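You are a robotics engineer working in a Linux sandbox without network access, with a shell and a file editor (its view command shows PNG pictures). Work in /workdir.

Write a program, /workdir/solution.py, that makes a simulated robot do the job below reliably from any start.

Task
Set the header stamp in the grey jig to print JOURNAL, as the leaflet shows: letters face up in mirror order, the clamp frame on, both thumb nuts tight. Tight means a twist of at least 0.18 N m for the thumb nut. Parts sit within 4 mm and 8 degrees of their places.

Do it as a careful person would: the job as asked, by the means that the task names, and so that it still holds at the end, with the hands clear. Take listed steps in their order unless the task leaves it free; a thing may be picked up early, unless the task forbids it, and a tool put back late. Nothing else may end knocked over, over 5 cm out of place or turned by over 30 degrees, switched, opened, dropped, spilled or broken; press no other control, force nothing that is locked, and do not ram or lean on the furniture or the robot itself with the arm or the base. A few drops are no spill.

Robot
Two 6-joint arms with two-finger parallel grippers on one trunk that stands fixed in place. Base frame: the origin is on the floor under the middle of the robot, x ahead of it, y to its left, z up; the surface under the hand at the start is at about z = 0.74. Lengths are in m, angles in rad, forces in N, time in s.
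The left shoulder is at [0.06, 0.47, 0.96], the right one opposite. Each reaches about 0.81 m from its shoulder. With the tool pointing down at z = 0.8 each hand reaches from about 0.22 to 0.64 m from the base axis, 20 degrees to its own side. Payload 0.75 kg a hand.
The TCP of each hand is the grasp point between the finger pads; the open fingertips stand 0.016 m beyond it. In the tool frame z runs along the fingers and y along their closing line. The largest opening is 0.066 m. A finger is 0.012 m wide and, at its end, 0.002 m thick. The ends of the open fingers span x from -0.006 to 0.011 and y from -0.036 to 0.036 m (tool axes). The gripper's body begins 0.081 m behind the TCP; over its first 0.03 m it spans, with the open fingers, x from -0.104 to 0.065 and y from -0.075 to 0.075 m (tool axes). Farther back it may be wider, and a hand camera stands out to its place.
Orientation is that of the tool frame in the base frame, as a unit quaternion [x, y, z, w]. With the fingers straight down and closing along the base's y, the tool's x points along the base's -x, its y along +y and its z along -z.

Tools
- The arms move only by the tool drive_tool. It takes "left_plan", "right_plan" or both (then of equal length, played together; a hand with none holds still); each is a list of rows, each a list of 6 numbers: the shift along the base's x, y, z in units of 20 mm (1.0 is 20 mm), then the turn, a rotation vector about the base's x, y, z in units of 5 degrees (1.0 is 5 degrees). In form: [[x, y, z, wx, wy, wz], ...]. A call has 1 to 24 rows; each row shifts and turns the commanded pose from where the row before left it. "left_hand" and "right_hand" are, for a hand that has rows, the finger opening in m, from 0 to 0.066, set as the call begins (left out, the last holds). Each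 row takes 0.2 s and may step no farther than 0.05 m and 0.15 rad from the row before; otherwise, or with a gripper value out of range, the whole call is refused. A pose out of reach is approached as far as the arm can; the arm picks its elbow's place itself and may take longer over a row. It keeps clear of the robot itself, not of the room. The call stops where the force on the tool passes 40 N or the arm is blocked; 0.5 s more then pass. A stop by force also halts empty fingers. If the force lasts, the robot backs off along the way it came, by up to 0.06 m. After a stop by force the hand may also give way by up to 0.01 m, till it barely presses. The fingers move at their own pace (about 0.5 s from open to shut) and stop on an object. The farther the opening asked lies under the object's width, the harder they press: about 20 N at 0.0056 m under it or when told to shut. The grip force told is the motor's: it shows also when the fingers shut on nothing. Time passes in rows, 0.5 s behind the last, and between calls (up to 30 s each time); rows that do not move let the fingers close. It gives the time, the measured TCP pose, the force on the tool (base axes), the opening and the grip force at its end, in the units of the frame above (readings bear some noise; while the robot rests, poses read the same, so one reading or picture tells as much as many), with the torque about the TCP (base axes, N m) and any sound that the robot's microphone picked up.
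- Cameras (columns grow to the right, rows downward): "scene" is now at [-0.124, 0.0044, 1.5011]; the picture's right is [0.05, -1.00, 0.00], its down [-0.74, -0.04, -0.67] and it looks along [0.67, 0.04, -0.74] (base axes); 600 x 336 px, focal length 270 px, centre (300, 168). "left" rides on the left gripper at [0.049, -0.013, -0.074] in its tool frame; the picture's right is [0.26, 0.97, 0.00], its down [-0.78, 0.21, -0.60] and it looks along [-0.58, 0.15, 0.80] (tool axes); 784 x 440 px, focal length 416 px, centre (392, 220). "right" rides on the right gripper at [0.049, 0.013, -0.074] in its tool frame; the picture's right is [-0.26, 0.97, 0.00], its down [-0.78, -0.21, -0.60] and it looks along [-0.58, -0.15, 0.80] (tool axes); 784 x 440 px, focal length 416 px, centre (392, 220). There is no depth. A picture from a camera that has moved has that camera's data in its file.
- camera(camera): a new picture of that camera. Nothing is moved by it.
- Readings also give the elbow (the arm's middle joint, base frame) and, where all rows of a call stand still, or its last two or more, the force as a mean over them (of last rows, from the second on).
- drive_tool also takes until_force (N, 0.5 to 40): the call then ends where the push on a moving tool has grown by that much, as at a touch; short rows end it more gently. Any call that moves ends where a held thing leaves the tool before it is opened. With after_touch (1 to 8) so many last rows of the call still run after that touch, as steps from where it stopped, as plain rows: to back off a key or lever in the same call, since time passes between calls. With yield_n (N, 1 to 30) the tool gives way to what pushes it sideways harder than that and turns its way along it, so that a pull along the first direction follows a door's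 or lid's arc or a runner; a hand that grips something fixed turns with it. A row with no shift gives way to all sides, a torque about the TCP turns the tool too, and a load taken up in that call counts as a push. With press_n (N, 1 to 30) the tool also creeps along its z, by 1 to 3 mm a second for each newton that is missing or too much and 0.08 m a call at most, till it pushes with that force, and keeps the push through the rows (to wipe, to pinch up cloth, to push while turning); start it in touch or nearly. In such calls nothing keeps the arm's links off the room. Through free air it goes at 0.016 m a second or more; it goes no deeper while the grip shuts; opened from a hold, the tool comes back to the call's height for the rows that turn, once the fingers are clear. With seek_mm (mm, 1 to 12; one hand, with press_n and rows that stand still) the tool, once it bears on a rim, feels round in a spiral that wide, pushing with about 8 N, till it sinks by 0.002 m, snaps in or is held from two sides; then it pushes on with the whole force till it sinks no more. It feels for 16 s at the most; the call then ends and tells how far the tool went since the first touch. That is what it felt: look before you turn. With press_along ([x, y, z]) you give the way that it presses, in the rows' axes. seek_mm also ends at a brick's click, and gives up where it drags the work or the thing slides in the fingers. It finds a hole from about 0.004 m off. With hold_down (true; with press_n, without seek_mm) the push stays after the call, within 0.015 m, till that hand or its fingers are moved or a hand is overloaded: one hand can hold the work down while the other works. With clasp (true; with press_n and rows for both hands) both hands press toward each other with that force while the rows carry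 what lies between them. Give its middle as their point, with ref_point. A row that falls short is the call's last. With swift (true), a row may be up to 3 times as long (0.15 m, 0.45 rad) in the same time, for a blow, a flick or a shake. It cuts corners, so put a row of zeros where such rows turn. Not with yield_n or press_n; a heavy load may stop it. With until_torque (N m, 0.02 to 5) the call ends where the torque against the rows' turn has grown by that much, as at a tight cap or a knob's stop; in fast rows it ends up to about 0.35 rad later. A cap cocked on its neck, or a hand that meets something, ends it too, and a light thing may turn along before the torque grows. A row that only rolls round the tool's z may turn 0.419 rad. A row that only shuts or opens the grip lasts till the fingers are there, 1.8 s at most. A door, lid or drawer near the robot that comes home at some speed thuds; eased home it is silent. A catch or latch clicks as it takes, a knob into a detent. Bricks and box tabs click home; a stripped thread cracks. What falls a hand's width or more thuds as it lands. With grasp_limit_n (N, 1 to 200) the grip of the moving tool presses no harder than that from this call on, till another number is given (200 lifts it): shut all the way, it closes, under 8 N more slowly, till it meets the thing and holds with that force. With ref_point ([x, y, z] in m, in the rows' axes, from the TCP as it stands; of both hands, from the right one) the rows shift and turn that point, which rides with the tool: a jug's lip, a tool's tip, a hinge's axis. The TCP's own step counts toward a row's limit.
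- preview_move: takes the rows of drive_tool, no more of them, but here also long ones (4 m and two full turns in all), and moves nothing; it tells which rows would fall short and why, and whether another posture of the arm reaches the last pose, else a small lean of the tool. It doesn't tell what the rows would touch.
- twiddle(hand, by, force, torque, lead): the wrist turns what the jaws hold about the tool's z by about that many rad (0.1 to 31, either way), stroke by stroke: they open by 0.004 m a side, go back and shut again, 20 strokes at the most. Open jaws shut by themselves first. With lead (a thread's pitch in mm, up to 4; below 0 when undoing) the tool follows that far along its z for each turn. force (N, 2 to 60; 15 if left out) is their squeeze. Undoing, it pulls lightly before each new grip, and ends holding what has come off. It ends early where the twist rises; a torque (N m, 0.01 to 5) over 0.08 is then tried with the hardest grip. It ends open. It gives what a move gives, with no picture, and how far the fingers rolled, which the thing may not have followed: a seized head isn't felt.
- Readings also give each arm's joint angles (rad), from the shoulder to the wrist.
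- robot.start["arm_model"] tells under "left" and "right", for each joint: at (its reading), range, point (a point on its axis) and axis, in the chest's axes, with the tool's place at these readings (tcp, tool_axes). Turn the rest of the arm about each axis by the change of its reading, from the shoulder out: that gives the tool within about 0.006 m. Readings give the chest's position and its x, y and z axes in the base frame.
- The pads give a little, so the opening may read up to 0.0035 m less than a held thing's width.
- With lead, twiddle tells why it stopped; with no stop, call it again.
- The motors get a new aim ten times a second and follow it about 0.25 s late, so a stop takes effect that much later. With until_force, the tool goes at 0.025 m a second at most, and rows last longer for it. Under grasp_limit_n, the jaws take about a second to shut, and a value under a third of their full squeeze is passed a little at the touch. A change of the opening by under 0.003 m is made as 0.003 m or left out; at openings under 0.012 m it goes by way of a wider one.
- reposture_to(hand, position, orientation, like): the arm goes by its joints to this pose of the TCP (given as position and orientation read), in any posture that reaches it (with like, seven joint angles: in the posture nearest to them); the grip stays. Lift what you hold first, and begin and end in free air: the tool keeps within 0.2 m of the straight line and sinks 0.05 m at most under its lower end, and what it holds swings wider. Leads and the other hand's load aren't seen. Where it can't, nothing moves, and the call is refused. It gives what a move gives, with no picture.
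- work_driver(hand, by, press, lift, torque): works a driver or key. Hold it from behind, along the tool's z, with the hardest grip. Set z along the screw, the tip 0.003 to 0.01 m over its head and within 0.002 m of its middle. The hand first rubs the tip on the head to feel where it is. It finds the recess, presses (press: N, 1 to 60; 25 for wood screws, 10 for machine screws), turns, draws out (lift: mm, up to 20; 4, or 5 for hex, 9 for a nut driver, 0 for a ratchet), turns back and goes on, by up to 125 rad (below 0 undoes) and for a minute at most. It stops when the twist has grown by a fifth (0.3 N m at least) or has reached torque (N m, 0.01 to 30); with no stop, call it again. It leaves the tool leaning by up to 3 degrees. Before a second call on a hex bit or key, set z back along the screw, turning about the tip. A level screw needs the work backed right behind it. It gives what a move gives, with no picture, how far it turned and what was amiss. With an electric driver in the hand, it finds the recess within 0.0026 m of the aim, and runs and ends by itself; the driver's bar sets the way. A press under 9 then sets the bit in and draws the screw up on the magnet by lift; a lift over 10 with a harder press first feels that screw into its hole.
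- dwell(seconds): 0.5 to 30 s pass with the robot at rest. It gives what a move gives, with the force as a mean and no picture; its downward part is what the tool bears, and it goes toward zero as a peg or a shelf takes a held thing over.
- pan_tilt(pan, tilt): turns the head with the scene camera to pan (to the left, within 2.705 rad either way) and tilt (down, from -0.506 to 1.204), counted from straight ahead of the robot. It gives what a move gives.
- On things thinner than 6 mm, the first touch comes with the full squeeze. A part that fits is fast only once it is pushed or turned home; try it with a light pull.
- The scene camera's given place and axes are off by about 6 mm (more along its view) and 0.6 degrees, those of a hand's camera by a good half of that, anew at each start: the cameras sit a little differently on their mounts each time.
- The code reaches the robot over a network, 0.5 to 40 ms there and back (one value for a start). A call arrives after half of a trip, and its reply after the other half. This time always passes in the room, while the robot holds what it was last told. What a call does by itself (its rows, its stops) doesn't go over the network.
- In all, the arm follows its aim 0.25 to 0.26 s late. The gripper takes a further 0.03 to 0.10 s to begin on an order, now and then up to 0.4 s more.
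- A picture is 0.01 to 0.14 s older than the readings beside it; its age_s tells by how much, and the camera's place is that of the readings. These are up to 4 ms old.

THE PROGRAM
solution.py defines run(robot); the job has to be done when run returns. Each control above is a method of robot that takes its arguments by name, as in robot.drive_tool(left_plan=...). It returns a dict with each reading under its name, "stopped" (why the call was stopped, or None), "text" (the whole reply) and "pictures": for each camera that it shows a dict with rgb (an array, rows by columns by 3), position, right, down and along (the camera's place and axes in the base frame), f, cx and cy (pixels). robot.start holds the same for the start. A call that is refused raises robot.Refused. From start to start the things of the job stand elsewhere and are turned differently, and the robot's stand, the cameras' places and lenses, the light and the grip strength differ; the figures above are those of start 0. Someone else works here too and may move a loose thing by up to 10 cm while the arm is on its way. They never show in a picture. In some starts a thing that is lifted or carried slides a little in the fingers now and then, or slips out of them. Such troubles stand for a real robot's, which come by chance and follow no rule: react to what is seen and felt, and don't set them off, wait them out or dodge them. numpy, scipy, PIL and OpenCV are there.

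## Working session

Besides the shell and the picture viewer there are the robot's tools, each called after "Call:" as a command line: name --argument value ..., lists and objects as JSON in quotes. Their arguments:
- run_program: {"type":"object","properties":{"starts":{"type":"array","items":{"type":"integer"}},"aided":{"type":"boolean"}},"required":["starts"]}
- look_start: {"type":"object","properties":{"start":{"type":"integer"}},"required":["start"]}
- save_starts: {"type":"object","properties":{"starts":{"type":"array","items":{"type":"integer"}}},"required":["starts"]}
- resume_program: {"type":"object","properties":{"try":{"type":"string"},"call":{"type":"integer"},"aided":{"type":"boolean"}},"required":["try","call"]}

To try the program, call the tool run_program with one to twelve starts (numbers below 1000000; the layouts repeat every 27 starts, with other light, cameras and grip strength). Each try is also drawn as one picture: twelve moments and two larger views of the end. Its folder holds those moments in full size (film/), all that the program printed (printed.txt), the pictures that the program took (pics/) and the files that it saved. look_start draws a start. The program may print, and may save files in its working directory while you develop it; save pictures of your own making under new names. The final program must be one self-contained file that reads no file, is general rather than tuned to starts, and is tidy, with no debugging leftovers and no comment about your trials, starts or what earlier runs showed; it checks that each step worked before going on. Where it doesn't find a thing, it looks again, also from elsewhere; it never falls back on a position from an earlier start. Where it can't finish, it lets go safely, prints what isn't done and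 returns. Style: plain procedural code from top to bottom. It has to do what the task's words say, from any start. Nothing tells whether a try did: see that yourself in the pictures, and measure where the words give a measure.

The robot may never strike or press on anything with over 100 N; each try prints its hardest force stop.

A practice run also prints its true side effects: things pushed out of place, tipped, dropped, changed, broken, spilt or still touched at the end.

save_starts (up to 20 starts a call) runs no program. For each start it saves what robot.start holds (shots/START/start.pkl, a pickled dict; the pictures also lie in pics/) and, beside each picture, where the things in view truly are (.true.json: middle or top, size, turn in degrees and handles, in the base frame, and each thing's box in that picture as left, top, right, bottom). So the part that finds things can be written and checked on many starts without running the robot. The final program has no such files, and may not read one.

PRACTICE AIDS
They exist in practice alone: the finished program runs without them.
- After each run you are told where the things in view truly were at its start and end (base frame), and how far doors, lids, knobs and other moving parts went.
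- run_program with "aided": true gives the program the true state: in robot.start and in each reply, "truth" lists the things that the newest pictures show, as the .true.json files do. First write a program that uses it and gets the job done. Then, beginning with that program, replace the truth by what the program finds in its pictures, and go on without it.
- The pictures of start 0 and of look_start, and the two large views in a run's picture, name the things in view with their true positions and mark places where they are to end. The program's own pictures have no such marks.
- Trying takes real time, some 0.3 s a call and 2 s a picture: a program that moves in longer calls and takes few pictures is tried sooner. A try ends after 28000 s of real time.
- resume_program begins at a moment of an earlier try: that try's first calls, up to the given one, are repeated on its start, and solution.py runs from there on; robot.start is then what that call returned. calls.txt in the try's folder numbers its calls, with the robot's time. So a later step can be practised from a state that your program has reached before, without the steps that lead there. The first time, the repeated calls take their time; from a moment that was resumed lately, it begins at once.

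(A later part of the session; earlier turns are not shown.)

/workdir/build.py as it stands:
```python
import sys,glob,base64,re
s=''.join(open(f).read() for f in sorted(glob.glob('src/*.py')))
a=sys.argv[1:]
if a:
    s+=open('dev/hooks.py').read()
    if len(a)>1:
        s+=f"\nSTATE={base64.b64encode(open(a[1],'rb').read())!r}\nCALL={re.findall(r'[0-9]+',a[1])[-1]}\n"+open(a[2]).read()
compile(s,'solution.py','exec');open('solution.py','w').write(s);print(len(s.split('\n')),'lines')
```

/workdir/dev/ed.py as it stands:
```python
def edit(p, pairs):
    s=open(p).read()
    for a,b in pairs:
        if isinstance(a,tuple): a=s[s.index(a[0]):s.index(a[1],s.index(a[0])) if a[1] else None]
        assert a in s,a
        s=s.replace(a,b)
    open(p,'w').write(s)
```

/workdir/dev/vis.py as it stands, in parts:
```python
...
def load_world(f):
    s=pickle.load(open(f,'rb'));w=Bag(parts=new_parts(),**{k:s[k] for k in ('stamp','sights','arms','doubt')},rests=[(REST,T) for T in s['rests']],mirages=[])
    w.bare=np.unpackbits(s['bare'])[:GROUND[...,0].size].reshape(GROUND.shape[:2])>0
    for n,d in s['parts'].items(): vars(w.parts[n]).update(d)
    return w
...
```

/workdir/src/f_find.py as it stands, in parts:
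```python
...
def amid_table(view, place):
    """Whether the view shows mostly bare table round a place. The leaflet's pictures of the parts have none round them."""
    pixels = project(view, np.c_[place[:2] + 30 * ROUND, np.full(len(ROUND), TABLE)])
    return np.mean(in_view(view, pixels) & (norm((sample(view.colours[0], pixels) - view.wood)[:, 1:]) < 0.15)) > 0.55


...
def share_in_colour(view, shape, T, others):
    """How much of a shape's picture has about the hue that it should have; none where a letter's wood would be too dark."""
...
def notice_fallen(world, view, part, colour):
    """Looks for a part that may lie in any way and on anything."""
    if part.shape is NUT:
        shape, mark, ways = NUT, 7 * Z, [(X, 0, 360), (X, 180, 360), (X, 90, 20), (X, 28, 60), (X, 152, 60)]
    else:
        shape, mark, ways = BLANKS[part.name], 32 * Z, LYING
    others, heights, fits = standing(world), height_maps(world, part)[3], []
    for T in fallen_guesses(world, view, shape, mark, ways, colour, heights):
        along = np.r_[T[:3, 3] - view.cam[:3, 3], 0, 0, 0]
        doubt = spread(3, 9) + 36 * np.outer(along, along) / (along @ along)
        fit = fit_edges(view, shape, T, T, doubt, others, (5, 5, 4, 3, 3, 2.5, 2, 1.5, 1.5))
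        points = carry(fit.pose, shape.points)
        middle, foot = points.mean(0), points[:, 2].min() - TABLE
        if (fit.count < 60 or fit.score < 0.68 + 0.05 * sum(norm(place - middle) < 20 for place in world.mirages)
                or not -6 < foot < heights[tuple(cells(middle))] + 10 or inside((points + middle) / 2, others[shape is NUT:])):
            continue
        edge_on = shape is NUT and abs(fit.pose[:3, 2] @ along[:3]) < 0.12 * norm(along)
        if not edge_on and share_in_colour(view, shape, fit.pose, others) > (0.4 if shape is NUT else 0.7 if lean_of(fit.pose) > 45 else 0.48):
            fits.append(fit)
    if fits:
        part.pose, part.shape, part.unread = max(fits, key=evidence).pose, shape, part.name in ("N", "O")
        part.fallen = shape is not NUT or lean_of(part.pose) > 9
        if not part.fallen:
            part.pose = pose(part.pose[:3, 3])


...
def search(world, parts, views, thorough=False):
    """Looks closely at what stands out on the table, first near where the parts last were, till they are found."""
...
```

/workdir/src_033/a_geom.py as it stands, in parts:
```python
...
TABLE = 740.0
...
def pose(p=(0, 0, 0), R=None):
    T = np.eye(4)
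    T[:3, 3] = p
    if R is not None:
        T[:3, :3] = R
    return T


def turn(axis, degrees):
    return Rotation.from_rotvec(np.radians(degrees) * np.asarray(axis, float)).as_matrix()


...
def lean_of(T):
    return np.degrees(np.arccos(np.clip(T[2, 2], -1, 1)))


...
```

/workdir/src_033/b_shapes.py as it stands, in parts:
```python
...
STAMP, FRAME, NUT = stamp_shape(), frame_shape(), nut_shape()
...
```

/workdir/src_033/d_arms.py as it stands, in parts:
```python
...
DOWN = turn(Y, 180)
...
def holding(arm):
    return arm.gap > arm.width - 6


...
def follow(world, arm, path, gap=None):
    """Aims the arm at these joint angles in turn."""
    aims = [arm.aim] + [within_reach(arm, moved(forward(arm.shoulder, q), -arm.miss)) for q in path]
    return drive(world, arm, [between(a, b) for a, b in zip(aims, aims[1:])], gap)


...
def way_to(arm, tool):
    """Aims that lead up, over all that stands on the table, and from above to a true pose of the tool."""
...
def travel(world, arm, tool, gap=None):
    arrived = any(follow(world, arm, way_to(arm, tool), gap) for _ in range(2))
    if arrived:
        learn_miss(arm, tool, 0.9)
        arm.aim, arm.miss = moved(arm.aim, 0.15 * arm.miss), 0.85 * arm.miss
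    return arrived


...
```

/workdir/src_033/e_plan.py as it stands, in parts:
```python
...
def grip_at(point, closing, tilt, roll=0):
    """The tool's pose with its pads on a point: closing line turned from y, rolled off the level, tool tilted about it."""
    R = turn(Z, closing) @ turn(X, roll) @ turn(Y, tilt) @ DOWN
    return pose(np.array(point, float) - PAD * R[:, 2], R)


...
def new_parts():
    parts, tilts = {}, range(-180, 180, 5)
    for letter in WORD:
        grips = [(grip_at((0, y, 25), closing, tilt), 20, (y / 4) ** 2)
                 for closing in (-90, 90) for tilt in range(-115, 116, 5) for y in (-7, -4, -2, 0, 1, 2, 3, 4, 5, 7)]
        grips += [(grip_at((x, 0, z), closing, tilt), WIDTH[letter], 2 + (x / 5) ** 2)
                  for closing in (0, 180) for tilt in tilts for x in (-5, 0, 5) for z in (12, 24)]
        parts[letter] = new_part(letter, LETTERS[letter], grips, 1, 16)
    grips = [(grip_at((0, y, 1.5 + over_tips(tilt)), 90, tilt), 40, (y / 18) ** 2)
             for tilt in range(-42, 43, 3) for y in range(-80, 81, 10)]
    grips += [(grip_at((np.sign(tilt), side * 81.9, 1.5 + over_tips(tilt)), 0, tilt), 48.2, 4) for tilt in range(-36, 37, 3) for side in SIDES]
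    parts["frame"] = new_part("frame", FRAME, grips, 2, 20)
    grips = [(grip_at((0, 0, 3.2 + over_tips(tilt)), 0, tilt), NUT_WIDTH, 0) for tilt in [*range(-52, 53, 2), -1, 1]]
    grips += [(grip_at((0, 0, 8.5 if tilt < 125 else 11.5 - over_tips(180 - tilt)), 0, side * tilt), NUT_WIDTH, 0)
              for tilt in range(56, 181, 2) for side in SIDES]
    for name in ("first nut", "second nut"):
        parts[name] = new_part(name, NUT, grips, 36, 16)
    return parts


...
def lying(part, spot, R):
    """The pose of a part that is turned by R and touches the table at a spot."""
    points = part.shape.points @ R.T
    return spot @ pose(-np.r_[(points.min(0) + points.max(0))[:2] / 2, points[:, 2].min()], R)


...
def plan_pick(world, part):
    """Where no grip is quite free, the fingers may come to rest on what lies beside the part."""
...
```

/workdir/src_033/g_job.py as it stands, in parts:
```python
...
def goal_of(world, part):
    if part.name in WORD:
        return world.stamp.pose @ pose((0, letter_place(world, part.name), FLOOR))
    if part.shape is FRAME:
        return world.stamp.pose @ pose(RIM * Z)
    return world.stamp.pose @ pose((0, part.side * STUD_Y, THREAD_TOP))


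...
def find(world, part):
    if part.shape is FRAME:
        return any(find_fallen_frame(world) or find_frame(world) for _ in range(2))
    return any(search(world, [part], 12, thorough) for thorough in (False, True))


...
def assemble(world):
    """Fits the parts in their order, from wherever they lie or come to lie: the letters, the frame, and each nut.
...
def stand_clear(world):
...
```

View /workdir/v/a.png

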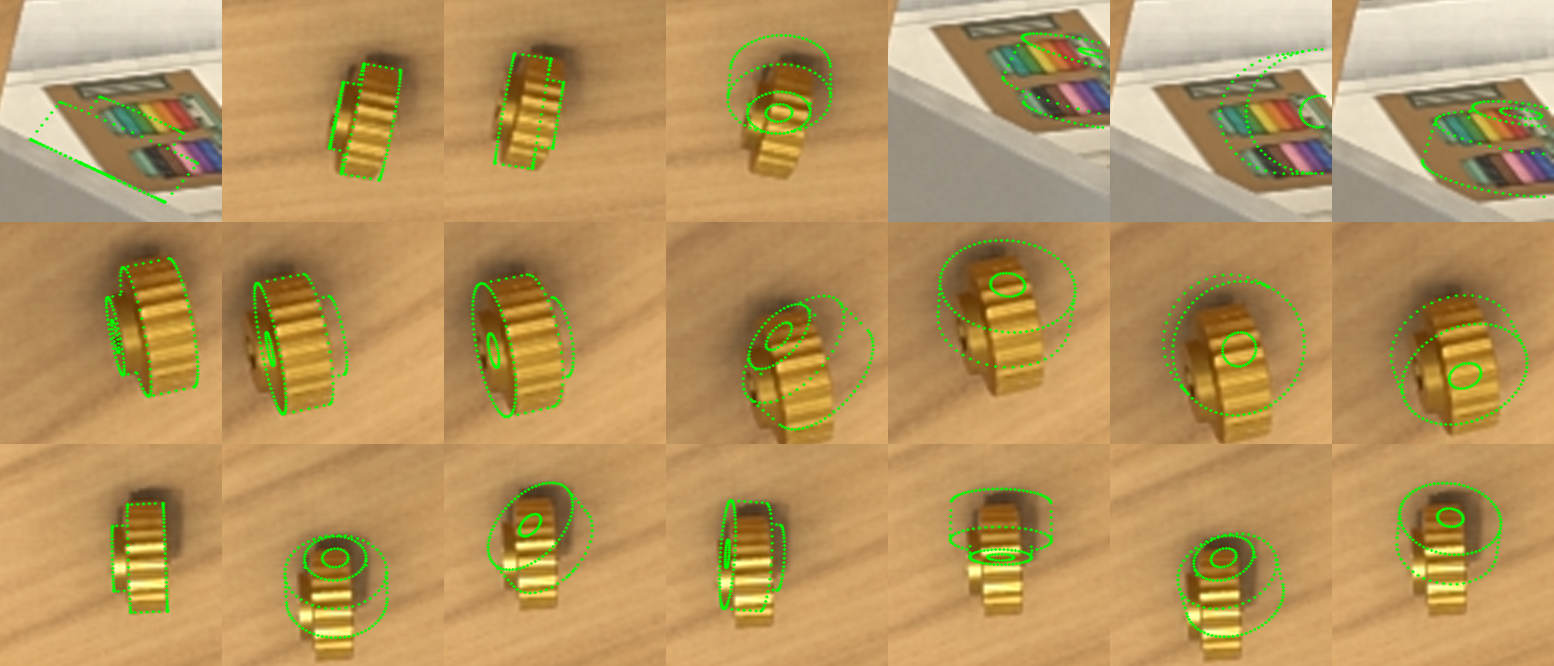

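```bash
cd /workdir && python3 - <<'E'
import sys; sys.path.insert(0,'dev')
from ed import edit
edit('src/f_find.py',[("""        if not edge_on and share_in_colour(view, shape, fit.pose, others) > (0.4 if shape is NUT else 0.7 if lean_of(fit.pose) > 45 else 0.48):
            fits.append(fit)
""","""        least = 0.4 if shape is NUT else 0.7 if lean_of(fit.pose) > 45 else 0.48
        if (not edge_on or amid_table(view, middle)) and share_in_colour(view, shape, fit.pose, others) > least:
            fits.append(fit)
""")])
edit('src/e_plan.py',[("""    for name in ("first nut", "second nut"):
""","""    grips.append((grip_at((0, 0, 6.5), 0, 0, 90), 13, 6))
    for name in ("first nut", "second nut"):
""")])
edit('src/d_arms.py',[("""    arrived = any(follow(world, arm, way_to(arm, tool), gap) for _ in range(2))
""","""    \"\"\"Goes to a pose, with a second try after a stop. A hand that has lost its load stays where that happened.\"\"\"
    arrived = follow(world, arm, way_to(arm, tool), gap)
    if not arrived and (arm.load is None or holding(arm)):
        arrived = follow(world, arm, way_to(arm, tool), gap)
""")])
edit('src/g_job.py',[("""    return any(search(world, [part], 12, thorough) for thorough in (False, True))
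""","""    return any(search(world, [part], views, thorough) for views, thorough in ((12, False), (12, True), (30, True)))
""")])
E
cat > dev/t12.py <<'E'
exec(open('dev/load.py').read())
w=load_world('runs/033_start73/state_209.pkl');p=w.parts['first nut'];p.goal=goal_of(w,p)
for name,R0 in (('edge',turn(X,90)),('up',np.eye(3)),('down',DOWN)):
  for x,y in ((682,305),(720,305),(750,305),(700,200),(660,130),(690,100),(620,-20),(650,-20),(240,0),(225,100),(350,-430)):
    out=[]
    for yaw in (range(0,360,45) if name=='edge' else [0]):
        p.pose=lying(p,pose((x,y,TABLE),turn(Z,yaw-25)),R0);p.fallen=name!='up'
        r=plan_pick(w,p);out.append('  --  ' if not np.isfinite(r.cost) else f'{r.cost:3.0f}/{r.width:.0f}')
    print(name,x,y,*out,flush=True)
E
time python3 dev/t12.py
```

```text
edge 682 305  43/26  44/26  44/26  43/26  43/26  11/26  11/26  11/26
edge 720 305  51/13  52/13  45/26  45/26  50/13  51/13  11/26  11/26
edge 750 305  52/13   --    48/26  49/26  52/13   --    13/26  12/26
edge 700 200   --    51/26  46/26  48/26  51/13  14/26  11/26  12/26
edge 660 130   --    46/26  46/26  52/26  51/13  11/26  11/26  16/26
edge 690 100   --     --    53/26   --     --     --    15/26   --  
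edge 620 -20  16/26   --     --    51/26  53/26  57/13   --    14/26
edge 650 -20   --     --     --     --     --     --     --     --  
edge 240 0  50/13  46/26  11/26  11/26  50/13  46/26  44/26  44/26
edge 225 100  53/13  52/13  12/26  11/26  54/13  53/13  48/26  46/26
edge 350 -430  12/26  11/26  11/26  11/26  11/26  11/26  16/26  43/26
up 682 305   6/26
up 720 305   6/26
up 750 305  14/26
up 700 200   8/26
up 660 130   7/26
up 690 100  20/26
up 620 -20  16/26
up 650 -20   --  
up 240 0   3/26
up 225 100   7/26
up 350 -430   0/26
down 682 305  49/26
down 720 305  49/26
down 750 305  52/26
down 700 200  49/26
down 660 130  49/26
down 690 100  56/26
down 620 -20  55/26
down 650 -20   --  
down 240 0  49/26
down 225 100  50/26
down 350 -430  49/26
real	4m3.045s
user	3m42.043s
sys	0m14.223s
```

```bash
cd /workdir && cat > dev/x9.py <<'E'
def experiment(w):
    assemble(w); stand_clear(w); print('left:', [p.name for p in w.parts.values() if not p.done])
E
python3 build.py dev runs/033_start73/state_209.pkl dev/x9.py
```

```text
1873 lines
```

Call:
resume_program --try "033_start73" --call 209 --aided true

```text
start 73: the program ran to its end; ended at 1281 s after 385 calls; force stops 10, the hardest at 41 N; side effects: stamp block tipped; stamp block was pushed out of place; picture: runs/034_start73/film.png
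truly, at the start (base frame, m): letter block middle [0.462, 0.264, 0.76], turned -73.0 degrees; letter block middle [0.325, -0.178, 0.76], turned -95.0 degrees; letter block middle [0.391, -0.183, 0.76], turned -95.0 degrees; letter block middle [0.321, -0.228, 0.76], turned -95.0 degrees; letter block middle [0.526, 0.283, 0.76], turned -73.0 degrees; letter block middle [0.448, 0.311, 0.76], turned -73.0 degrees; letter block middle [0.511, 0.331, 0.76], turned -73.0 degrees; clamp frame middle [0.563, 0.035, 0.758], turned -85.0 degrees; thumb nut middle [0.672, 0.271, 0.746], turned -56.0 degrees; thumb nut middle [0.641, 0.054, 0.746], turned -146.0 degrees; header stamp block middle [0.465, 0.02, 0.772], turned -90.0 degrees; teal type tray middle [0.487, 0.297, 0.745], turned -73.0 degrees; blue type tray middle [0.356, -0.205, 0.745], turned -95.0 degrees; frame rest middle [0.563, 0.035, 0.747], turned -85.0 degrees
truly, at the end (base frame, m): letter block middle [0.396, -0.02, 0.757], turned -89.0 degrees; letter block middle [0.396, -0.005, 0.757], turned -89.0 degrees; letter block middle [0.396, 0.012, 0.757], turned -89.0 degrees; letter block middle [0.396, 0.028, 0.757], turned -89.0 degrees; letter block middle [0.396, 0.045, 0.757], turned -89.0 degrees; letter block middle [0.395, 0.062, 0.757], turned -89.0 degrees; clamp frame middle [0.399, 0.03, 0.76], turned -90.0 degrees; thumb nut middle [0.392, -0.062, 0.754], turned -93.0 degrees; thumb nut middle [0.365, -0.009, 0.746], turned 165.0 degrees; fountain pen cap middle [0.428, -0.47, 0.777], turned -90.0 degrees; fountain pen cap middle [0.428, -0.515, 0.777], turned -90.0 degrees; nib section middle [0.485, -0.47, 0.784], turned 90.0 degrees; nib section middle [0.485, -0.515, 0.784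], turned 90.0 degrees; fountain pen cap middle [0.428, -0.56, 0.777], turned -90.0 degrees; nib holder middle [0.455, -0.515, 0.767], turned -90.0 degrees; nib section middle [0.485, -0.56, 0.784], turned 90.0 degrees
left: ['second nut']
```

```bash
cd /workdir; grep -v '      miss\|  stamp \|roll\|fingers' runs/034_start73/log.txt | awk '!/line_up True.* z 57/' | cut -c1-230 | head -120
```

```text
[209 0s]  SEATED first nut False 204.3 346.0 -51.9 0.0 -0.1 -0.2 in stamp 205.5 253.2 0.1 0.0 -0.1 -0.2
[209 0s] PART first nut real 437s cpu 2s
[209 0s]  plan first nut left cost 5.8 final True w 25.5 tool in part [-4.5  2.6 20.1] z [ 0.41 -0.23 -0.88] x [-0.8  0.4 -0.5] to 462.8 -71.5 792.0 0.0 0.0 -49.8 lean 0
[210 426s]     travel left True [630. 296. 831.] miss 1.1 -1.9 1.3 -0.1 0.5 -0.0 gap 65.9
[211 426s]   refind first nut True score 0.81 alike 0.82 n 141 moved 0.9 0.1 -0.2 0.1 -0.0 0.0 | truth-est [ 4.1 -3.6 -0.5] yaw 34.0 tilt 0
[211 426s]  SEATED first nut False 205.1 346.1 -52.0 0.1 -0.1 -0.2 in stamp 206.3 253.3 -0.0 0.1 -0.1 -0.2
[212 428s]    line_up True 0.2 0.4 -0.4 0.1 -0.3 0.2 z 4.0
[213 428s]    sink -2.1 -0.7 -2.1 -0.1 0.2 -0.5 in stamp 204.3 252.5 -2.2 -0.0 0.1 -0.7
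[214 429s]  plan left left cost 4.6 final True w 25.5 tool in part [-5.8  3.2 17.8] z [ 0.4  -0.24 -0.88] x [-0.8  0.4 -0.5] to 462.8 -71.5 792.0 0.0 0.0 -19.8 lean 0
[215 433s]    ! drive_tool stopped in row 7 (left hand): the held thing left the tool; the commanded pose is now the measured one stopped in row 7 (left hand): the held thing left the tool; the commanded pose is now the measured o
[215 433s]     travel left False [458. -67. 836.] miss 117.8 331.6 6.9 -0.2 -0.7 18.8 gap 0.0
[216 434s]     travel left True [576. 265. 843.] miss -1.5 -0.1 -1.1 -0.0 0.3 -0.0 gap 65.9
[217 438s]     travel left True [300. 400. 980.] miss 0.3 -0.7 1.2 -0.1 -0.2 -0.1 gap 65.9
[220 443s]     travel left True [507. 262. 904.] miss -0.7 1.5 -0.8 0.1 0.0 0.0 gap 65.9
[221 443s]   noticed first nut FALLEN 676.4 332.3 753.5 0.0 179.9 0.0 lean 180 | truth-est [ 3.6 -2.3 -1. ] yaw -89.1 tilt 180
[221 443s]  SEATED first nut False 213.6 403.8 -38.5 -0.3 179.9 0.0 in stamp 215.1 311.0 13.5 0.3 179.9 0.0
[221 443s] PART first nut real 473s cpu 9s
[221 443s]  plan first nut left cost 49.1 final False w 25.5 tool in part [ 3.5  6.1 -4.6] z [-0.32 -0.56  0.77] x [-0.4 -0.7 -0.6] to 350.0 76.5 752.6 69.3 69.3 -69.3 lean 90
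[223 454s]     travel left True [642. 391. 830.] miss -1.9 -2.9 -3.2 0.3 0.7 -0.4 gap 65.9
[224 454s]   refind first nut True score 0.79 alike 0.73 n 166 moved -0.1 1.7 0.3 -0.7 -0.3 -0.0 | truth-est [ 3.7 -3.9 -1.3] yaw 59.5 tilt 180
[224 454s]  SEATED first nut False 213.5 405.5 -38.2 -0.3 179.6 -1.1 in stamp 214.9 312.6 13.8 0.3 179.6 -1.1
[225 456s]    line_up True 0.7 0.6 1.1 -0.1 -0.4 -0.1 z 17.8
[226 457s]    sink -1.9 1.1 -3.2 -0.0 0.4 -0.1 in stamp 213.1 313.8 10.6 -0.4 -180.0 1.1
[227 458s]  plan left left cost 46.0 final False w 25.5 tool in part [ 4.7  7.2 -1.5] z [-0.32 -0.56  0.77] x [-0.4 -0.7 -0.6] to 350.0 76.5 752.6 87.8 -23.5 23.5 lean 90
[229 470s]     travel left True [350.  78. 786.] miss 3.0 1.0 2.4 -0.1 -0.5 0.0 gap 24.8
[230 470s]   grip True score 0.71 alike 0.00 n 128 moved -0.2 2.1 0.0 1.5 -0.0 0.5 gap 24.8 | truth-est [ 3.1 -3.1 -0.9] yaw 58.9 tilt 89
[231 471s]    line_up True 1.0 0.1 -0.6 0.3 -0.0 0.1 z 17.6
[232 472s]    sink 0.8 0.2 4.0 -0.0 -0.1 0.2 in stamp -111.4 56.4 14.1 87.7 -23.6 23.6
[234 476s]     travel left True [350.  78. 786.] miss -1.0 0.6 1.0 -0.0 0.0 -0.0 gap 40.7
[237 486s]     travel left True [300. 400. 980.] miss -0.4 0.5 1.1 -0.5 -0.1 0.3 gap 65.8
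[240 492s]     travel left True [312.  94. 904.] miss -1.2 -1.0 1.0 0.2 0.3 0.0 gap 65.8
[241 492s]   noticed first nut FALLEN 348.1 73.1 756.0 88.1 -0.7 -0.7 lean 88 | truth-est [ 4.  -0.6 -3.2] yaw 89.9 tilt 90
[241 492s]  SEATED first nut False -114.2 144.4 -36.0 88.1 -0.5 -0.9 in stamp -113.6 52.8 16.0 88.1 -0.9 -0.9
[241 492s] PART first nut real 549s cpu 26s
[241 492s]  plan first nut right cost 10.7 final False w 25.5 tool in part [ 0.   9.1 14.7] z [-0.   -0.83 -0.56] x [ 0.   0.6 -0.8] to 363.1 -5.0 741.7 0.0 13.0 0.0 lean 13
[242 504s]     travel left True [300. 400. 980.] miss 0.4 0.7 -0.7 -0.0 -0.2 0.1 gap 65.8
[243 508s]     travel right True [347.  18. 831.] miss 0.3 1.1 -1.8 -0.2 -0.0 0.0 gap 65.8
[244 508s]   refind first nut True score 0.70 alike 0.72 n 166 moved 0.3 -0.2 -0.0 0.5 -0.0 0.5 | truth-est [ 3.7 -0.4 -3.1] yaw 89.5 tilt 90
[244 508s]  SEATED first nut False -113.9 144.2 -36.0 88.6 -0.2 -0.6 in stamp -113.3 52.6 16.0 88.6 -0.6 -0.6
[246 512s]    line_up True 0.7 0.7 1.1 0.3 -0.1 -0.2 z 20.0
[247 513s]    sink 0.1 -1.8 -1.4 -0.5 0.1 -0.2 in stamp -113.2 50.8 14.5 88.1 -0.6 -0.7
[248 514s]  plan right right cost 9.4 final False w 25.5 tool in part [-0.5  7.8 15.8] z [-0.   -0.83 -0.56] x [-0.   0.6 -0.8] to 363.1 -5.0 741.7 10.2 10.2 89.6 lean 13
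[249 522s]     travel right True [359.  -5. 784.] miss -1.1 -0.3 -0.6 0.1 0.5 -0.3 gap 24.4
[250 522s]   grip True score 0.87 alike 0.00 n 124 moved 1.1 0.1 0.9 -0.0 3.1 0.0 gap 24.4 | truth-est [ 4.2 -1.8 -3.2] yaw -79.8 tilt 15
[251 526s]    line_up True 0.3 -0.6 1.0 -0.0 -0.1 0.2 z 6.7
[252 527s]    sink 1.1 -0.6 5.5 0.0 -0.7 0.3 in stamp -97.9 -25.9 4.7 9.7 9.6 89.7
[254 530s]     travel right True [359.  -5. 784.] miss -0.1 0.7 -0.5 -0.2 -0.0 -0.1 gap 40.5
[256 531s]   noticed first nut  363.6 -6.7 740.7 0.0 0.2 -0.0 lean 0 | truth-est [ 4.4 -1.3 -1.2] yaw 10.0 tilt 0
[256 531s]  SEATED first nut False -98.6 64.6 -51.3 0.0 0.2 -0.2 in stamp -98.3 -27.1 0.7 0.0 0.2 -0.2
[256 531s] PART first nut real 611s cpu 38s
[256 531s]  plan first nut right cost 0.1 final True w 25.5 tool in part [-0.4  0.1 19.4] z [ 0.03 -0.01 -1.  ] x [-1.   0.2 -0. ] to 462.2 -71.3 792.0 0.0 0.0 40.2 lean 0
[257 538s]     travel right True [361.  -6. 830.] miss -0.3 -0.9 -0.7 -0.2 -0.1 0.4 gap 65.9
[258 538s]   refind first nut True score 0.79 alike 0.76 n 139 moved 1.1 -0.7 0.3 0.1 0.3 -0.0 | truth-est [ 3.3 -0.6 -1.4] yaw 10.0 tilt 0
[258 538s]  SEATED first nut False -97.5 64.0 -51.1 0.1 0.5 -0.2 in stamp -97.2 -27.7 0.9 0.1 0.5 -0.2
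[259 540s]    line_up True 1.1 0.3 1.1 0.1 -0.2 -0.1 z 4.9
[260 542s]    sink 0.1 -1.0 -1.1 -0.2 0.1 -0.1 in stamp -97.1 -28.7 -0.2 -0.1 0.6 -0.3
[261 542s]  plan right right cost 0.1 final True w 25.5 tool in part [-0.1 -1.  17.4] z [ 0.03 -0.01 -1.  ] x [-1.   0.2 -0. ] to 462.1 -71.4 792.0 0.0 0.0 50.2 lean 0
[262 547s]     travel right True [463. -72. 835.] miss -0.2 -0.6 -0.2 0.0 0.1 -0.0 gap 24.4
[263 547s]   grip True score 0.72 alike 0.00 n 96 moved -0.2 -1.1 1.0 0.4 1.1 -0.0 gap 24.4 | truth-est [ 4.2  0.1 -1.1] yaw 9.8 tilt 1
[266 552s]    line_up True -0.4 -0.5 0.4 -0.2 0.1 -0.0 z 61.0
[267 554s]    sink 1.7 1.4 6.6 0.3 -0.4 0.0 in stamp 1.7 -90.7 57.6 0.1 -0.5 50.0
[268 557s]    swing 16 [2. 0. 0.] in stamp 1.6 -90.9 52.2 0.2 -0.7 50.0
[270 560s]     travel right True [463. -72. 835.] miss 0.7 -2.3 -0.5 -0.1 0.0 -0.1 gap 40.2
[272 561s]   refind first nut True score 0.73 alike 0.90 n 138 moved -1.9 -1.7 0.5 -0.6 0.5 -0.0 | truth-est [ 3.3 -0.  -1.3] yaw 4.8 tilt 0
[272 561s]  SEATED first nut True -0.3 -0.5 0.8 -0.2 0.0 50.0 in stamp -0.3 -92.6 52.8 -0.2 0.0 50.0
[272 561s] PART first nut real 662s cpu 44s
[273 566s]     travel right True [462. -72. 838.] miss -1.0 2.1 0.9 0.0 -0.2 0.1 gap 65.9
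[322 665s]    ! drive_tool stopped in row 11 (right hand): the torque grew by the amount asked; the commanded pose is now the measured one stopped in row 11 (right hand): the torque grew by the amount asked; the commanded pose is 
[370 713s]  TWIST 0.33
[372 716s]     travel right True [462. -72. 836.] miss -1.3 1.2 -0.0 -0.1 0.1 -0.0 gap 37.7
[374 717s]   refind first nut True score 0.79 alike 0.82 n 138 moved 0.3 1.2 -0.1 0.1 -0.1 0.0 | truth-est [ 2.7 -0.7 -0.4] yaw 5.0 tilt 0
[374 717s] TIGHT first nut True ('0.3 -90.9 45.9 0.1 -0.1 -0.2', '| truth-est [ 2.7 -0.7 -0.4] yaw 5.0 tilt 0') [-85.0, -146.0]
[374 717s]  SEATED second nut False 176.4 -56.0 -52.0 0.0 -0.1 -0.2 in stamp 176.1 35.4 -0.0 0.0 -0.1 -0.2
[374 717s] PART second nut real 918s cpu 45s
[374 717s]  plan second nut left cost 11.5 final True w 25.5 tool in part [-5.2  4.4 19.5] z [ 0.47 -0.4  -0.79] x [-0.6  0.5 -0.6] to 461.3 112.7 792.0 0.0 0.0 0.2 lean 0
[375 723s]     travel right True [ 300. -400.  980.] miss 0.1 -0.6 1.7 0.2 -0.2 -0.0 gap 65.7
[376 726s]     travel left True [590.  97. 830.] miss -1.8 -0.6 -4.2 0.4 0.7 -0.1 gap 65.8
[377 726s]   refind second nut True score 0.79 alike 0.78 n 141 moved -1.1 -0.8 -0.4 0.1 -0.1 0.0 | truth-est [ 4.5 -2.  -0.1] yaw -56.0 tilt 0
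[377 726s]  SEATED second nut False 175.2 -56.7 -52.4 0.1 -0.2 -0.2 in stamp 175.0 34.7 -0.4 0.1 -0.2 -0.2
[378 728s]    line_up True -1.1 0.1 -1.6 -0.2 -0.2 -0.1 z 3.6
[379 729s]    sink -1.4 -0.3 -0.8 -0.1 0.0 -0.1 in stamp 173.6 34.4 -1.3 -0.0 -0.1 -0.4
[380 730s]  plan left left cost 7.5 final True w 25.5 tool in part [-8.   1.9 18.6] z [ 0.47 -0.4  -0.79] x [-0.6  0.5 -0.6] to 461.3 112.7 792.0 0.0 0.0 40.2 lean 0
[381 735s]     travel left True [454. 109. 837.] miss 2.7 0.3 2.2 -0.0 -0.6 0.3 gap 24.2
[382 735s]   grip False score 0.47 alike 0.00 n 122 moved 3.4 -1.5 -1.3 3.9 -0.7 0.1 gap 24.2 | truth-est [ 1.6 -2.1  1.5] yaw -55.6 tilt 1
[382 735s]  plan left left cost 7.5 final True w 25.5 tool in part [-8.   1.9 18.6] z [ 0.47 -0.4  -0.79] x [-0.6  0.5 -0.6] to 461.3 112.7 792.0 0.0 0.0 40.2 lean 0
[383 739s]     travel left True [454. 109. 837.] miss -0.3 0.1 1.2 -0.3 0.1 -0.2 gap 24.2
[384 739s]   grip False score 0.41 alike 0.00 n 127 moved -0.3 0.4 -3.9 -0.4 0.1 0.0 gap 24.2 | truth-est [ 5.3 -4.2  4.3] yaw -55.0 tilt 1
[385 742s]    line_up True -0.1 -0.2 -0.6 0.3 0.1 0.4 z 61.0
[386 743s]    sink 0.8 -2.8 6.8 -0.3 -0.6 -0.5 in stamp 0.8 89.3 57.8 -0.5 -0.5 39.5
[387 747s]    swing 16 [2. 0. 0.] in stamp 2.1 87.9 57.7 -0.6 -1.1 38.9
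[388 751s]    swing 16 [3.5 0.  0. ] in stamp 2.4 86.5 55.3 -1.0 -0.9 38.5
[388 751s]  plan left left cost 7.5 final True w 25.5 tool in part [-8.   1.9 18.6] z [ 0.47 -0.4  -0.79] x [-0.6  0.5 -0.6] to 461.3 112.7 792.0 0.0 0.0 40.2 lean 0
[389 754s]     travel left True [454. 109. 837.] miss 0.5 2.9 -0.7 0.1 0.3 0.3 gap 24.2
[390 754s]   grip False score 0.51 alike 0.00 n 131 moved 1.6 -1.0 -1.0 3.6 2.1 -0.1 gap 24.2 | truth-est [ 3.4 -3.2  0.2] yaw -55.4 tilt 2
[394 762s]    line_up False 2.2 -1.6 4.2 -0.3 -0.7 0.2 z 61.0
[394 762s]  plan left left cost 7.5 final True w 25.5 tool in part [-8.   1.9 18.6] z [ 0.47 -0.4  -0.79] x [-0.6  0.5 -0.6] to 461.3 112.7 792.0 0.0 0.0 40.2 lean 0
[395 765s]     travel left True [454. 109. 837.] miss 0.8 1.6 -0.6 0.4 0.1 0.2 gap 24.4
[396 765s]   grip False score 0.50 alike 0.00 n 124 moved 1.1 -1.5 -0.5 4.4 2.0 -0.1 gap 24.4 | truth-est [ 3.6 -2.4  0.6] yaw -55.3 tilt 2
[400 773s]    line_up False 2.4 -1.2 4.4 -0.2 -0.3 -0.3 z 61.0
[400 773s]  plan left left cost 7.5 final True w 25.5 tool in part [-8.   1.9 18.6] z [ 0.47 -0.4  -0.79] x [-0.6  0.5 -0.6] to 461.3 112.7 792.0 0.0 0.0 40.2 lean 0
[401 777s]     travel left True [454. 109. 837.] miss 0.3 0.2 -0.7 -0.2 -0.1 -0.0 gap 24.4
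[402 777s]   grip False score 0.47 alike 0.00 n 130 moved 1.0 -1.1 -0.5 3.9 1.9 -0.1 gap 24.4 | truth-est [ 4.1 -2.4 -0.3] yaw -55.1 tilt 2
[406 785s]    line_up False 1.9 -1.7 4.4 -0.4 -0.4 -0.1 z 61.0
[406 785s]  plan left left cost 8.9 final False w 25.5 tool in part [-8.   1.9 18.6] z [ 0.47 -0.4  -0.79] x [-0.6  0.5 -0.6] to 350.0 70.0 740.0 0.0 0.0 30.0 lean 0
[407 789s]     travel left True [342.  68. 784.] miss 23.1 -5.9 33.3 -2.2 -3.5 0.0 gap 24.2
[408 789s]   grip False score 0.52 alike 0.00 n 131 moved 1.5 -0.7 5.6 1.3 2.5 -0.1 gap 24.2 | truth-est [ 3.4 -1.8 -4.8] yaw -55.0 tilt 3
[409 792s]    ! drive_tool stopped in row 3 (left hand): the force on the tool passed its limit at 40 N (the readings are from after the stop); the commanded pose is now the measured one stopped in row 3 (left hand): the force on 
[409 792s]    line_up False 28.2 -6.3 50.7 -2.3 -3.3 0.3 z 5.0
[410 794s]    ! drive_tool stopped in row 10 (left hand): the force on the tool passed its limit at 40 N (the readings are from after the stop); the commanded pose is now the measured one stopped in row 10 (left hand): the force o
[410 794s]    sink 19.9 -3.8 54.4 -2.1 -3.3 0.4 in stamp -91.5 45.9 51.9 -2.9 -2.6 30.2
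[410 794s]  plan left left cost 8.9 final False w 25.5 tool in part [-8.   1.9 18.6] z [ 0.47 -0.4  -0.79] x [-0.6  0.5 -0.6] to 350.0 70.0 740.0 0.0 0.0 30.0 lean 0
[411 798s]     travel left True [342.  68. 784.] miss -0.6 -7.8 21.0 -0.5 -1.7 -1.3 gap 24.4
[412 798s]   grip True score 0.57 alike 0.00 n 135 moved -0.9 -1.2 4.4 2.2 9.9 -0.1 gap 24.4 | truth-est [ 4.  -1.5 -1.1] yaw -54.7 tilt 12
[413 801s]    ! drive_tool stopped in row 3 (left hand): the force on the tool passed its limit at 40 N (the readings are from after the stop); the commanded pose is now the measured one stopped in row 3 (left hand): the force on 
[413 801s]    line_up False 8.3 -16.3 47.0 -1.7 2.2 -0.0 z 5.0
[414 803s]    ! drive_tool stopped in row 9 (left hand): the force on the tool passed its limit at 40 N (the readings are from after the stop); the commanded pose is now the measured one stopped in row 9 (left hand): the force on 
[414 803s]    sink 7.0 -9.3 54.2 -0.6 -2.7 -1.5 in stamp -104.4 40.5 51.7 -1.3 -2.5 28.2
[416 806s]     travel left True [342.  68. 784.] miss 9.4 -3.9 20.8 -0.3 -2.1 -1.1 gap 41.4
[418 807s]   refind second nut False score 0.24 alike 0.30 n 157 moved 4.7 10.1 22.5 85.3 -157.7 5.1 | truth-est [-63.  -23.7 -61.6] yaw 43.5 tilt 180
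[419 816s]     travel left True [300. 400. 980.] miss -10.2 5.0 -19.7 0.7 2.0 1.0 gap 65.9
```

View /workdir/runs/034_start73/film.png

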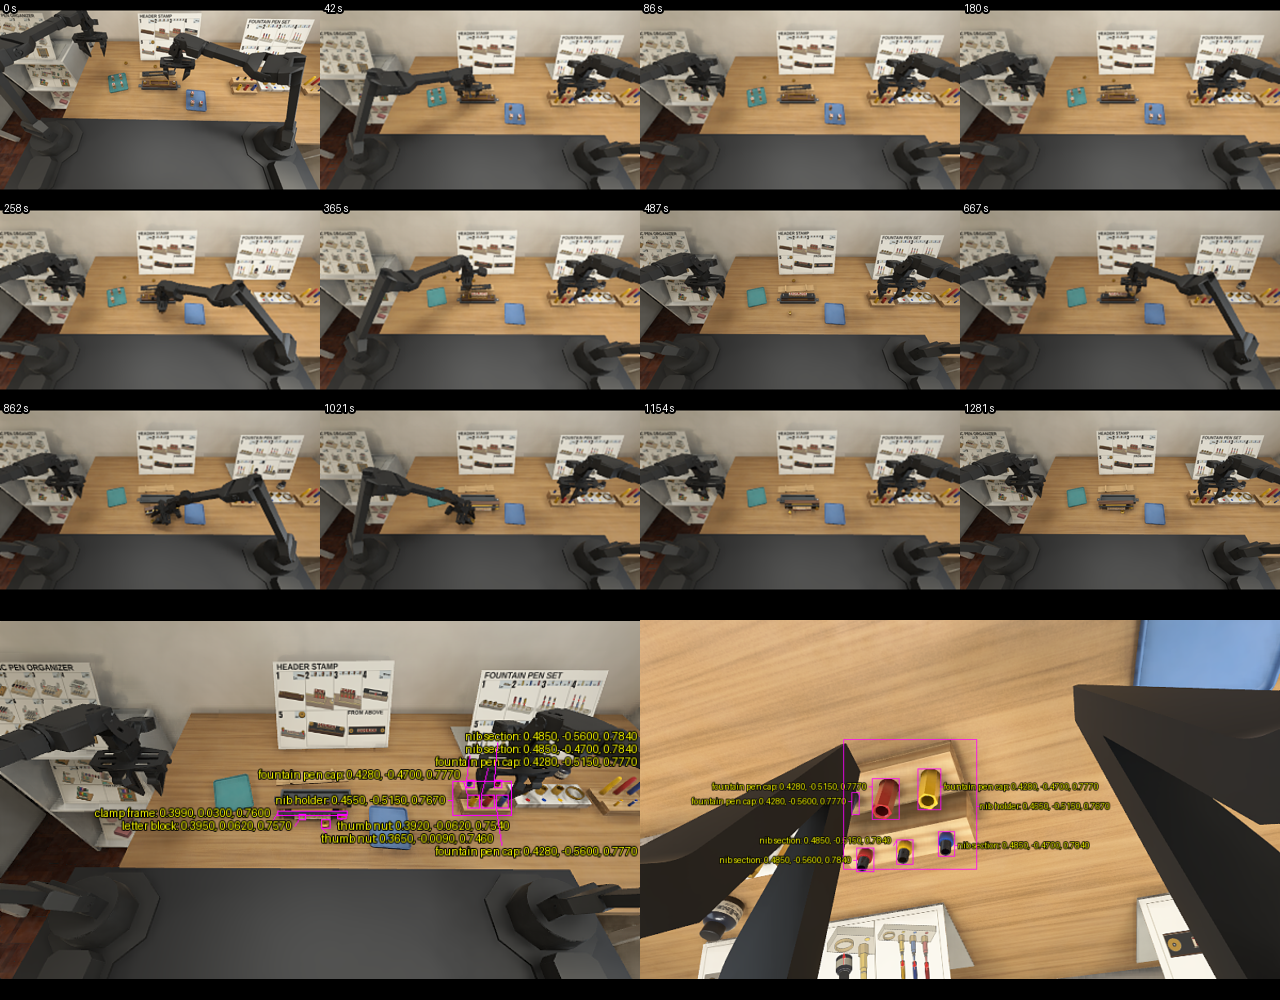

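```bash
cd /workdir && ls && ls runs | tail -20 && wc -l src/* && ls runs/034_start73 | head -100
```

```text
build.py
dev
pics
runs
shots
solution.py
src
src_015
src_016
src_021
src_024
src_025
src_028
src_029
src_033
start0
v
025_start28
025_start47
026_start28
027_start28
028_start29
029_start29
030_start43
030_start48
031_start57
031_start61
032_start59
032_start64
032_start66
033_start58
033_start62
033_start65
033_start67
033_start72
033_start73
034_start73
   60 src/a_geom.py
   96 src/b_kin.py
  132 src/b_shapes.py
  227 src/c_vision.py
  216 src/d_arms.py
  213 src/e_plan.py
  448 src/f_find.py
  365 src/g_job.py
 1757 total
calls.txt
d211_refind.jpg
d221_notice.jpg
d224_refind.jpg
d230_grip.jpg
d241_notice.jpg
d244_refind.jpg
d250_grip.jpg
d256_notice.jpg
d258_refind.jpg
d263_grip.jpg
d272_refind.jpg
d374_refind.jpg
d377_refind.jpg
d382_grip.jpg
d384_grip.jpg
d390_grip.jpg
d396_grip.jpg
d402_grip.jpg
d408_grip.jpg
d412_grip.jpg
d418_refind.jpg
d423_notice.jpg
d426_refind.jpg
d431_refind.jpg
d436_refind.jpg
d443_grip.jpg
d447_grip.jpg
d452_grip.jpg
d463_notice.jpg
d465_refind.jpg
d468_refind.jpg
d473_refind.jpg
d479_grip.jpg
d482_grip.jpg
d487_grip.jpg
d492_grip.jpg
d495_grip.jpg
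d522_notice.jpg
d525_refind.jpg
d527_refind.jpg
d534_grip.jpg
d547_notice.jpg
d550_refind.jpg
d554_refind.jpg
d558_refind.jpg
d562_refind.jpg
d566_notice.jpg
d566_refind.jpg
d568_refind.jpg
d573_grip.jpg
d583_notice.jpg
d587_refind.jpg
d591_refind.jpg
film
film.png
log.txt
pics
printed.txt
solution.py
state_209.pkl
state_221.pkl
state_241.pkl
state_256.pkl
state_272.pkl
state_374.pkl
state_423.pkl
state_428.pkl
state_433.pkl
state_463.pkl
state_470.pkl
state_522.pkl
state_547.pkl
state_552.pkl
state_556.pkl
state_560.pkl
state_564.pkl
state_583.pkl
state_589.pkl
views.pkl
```

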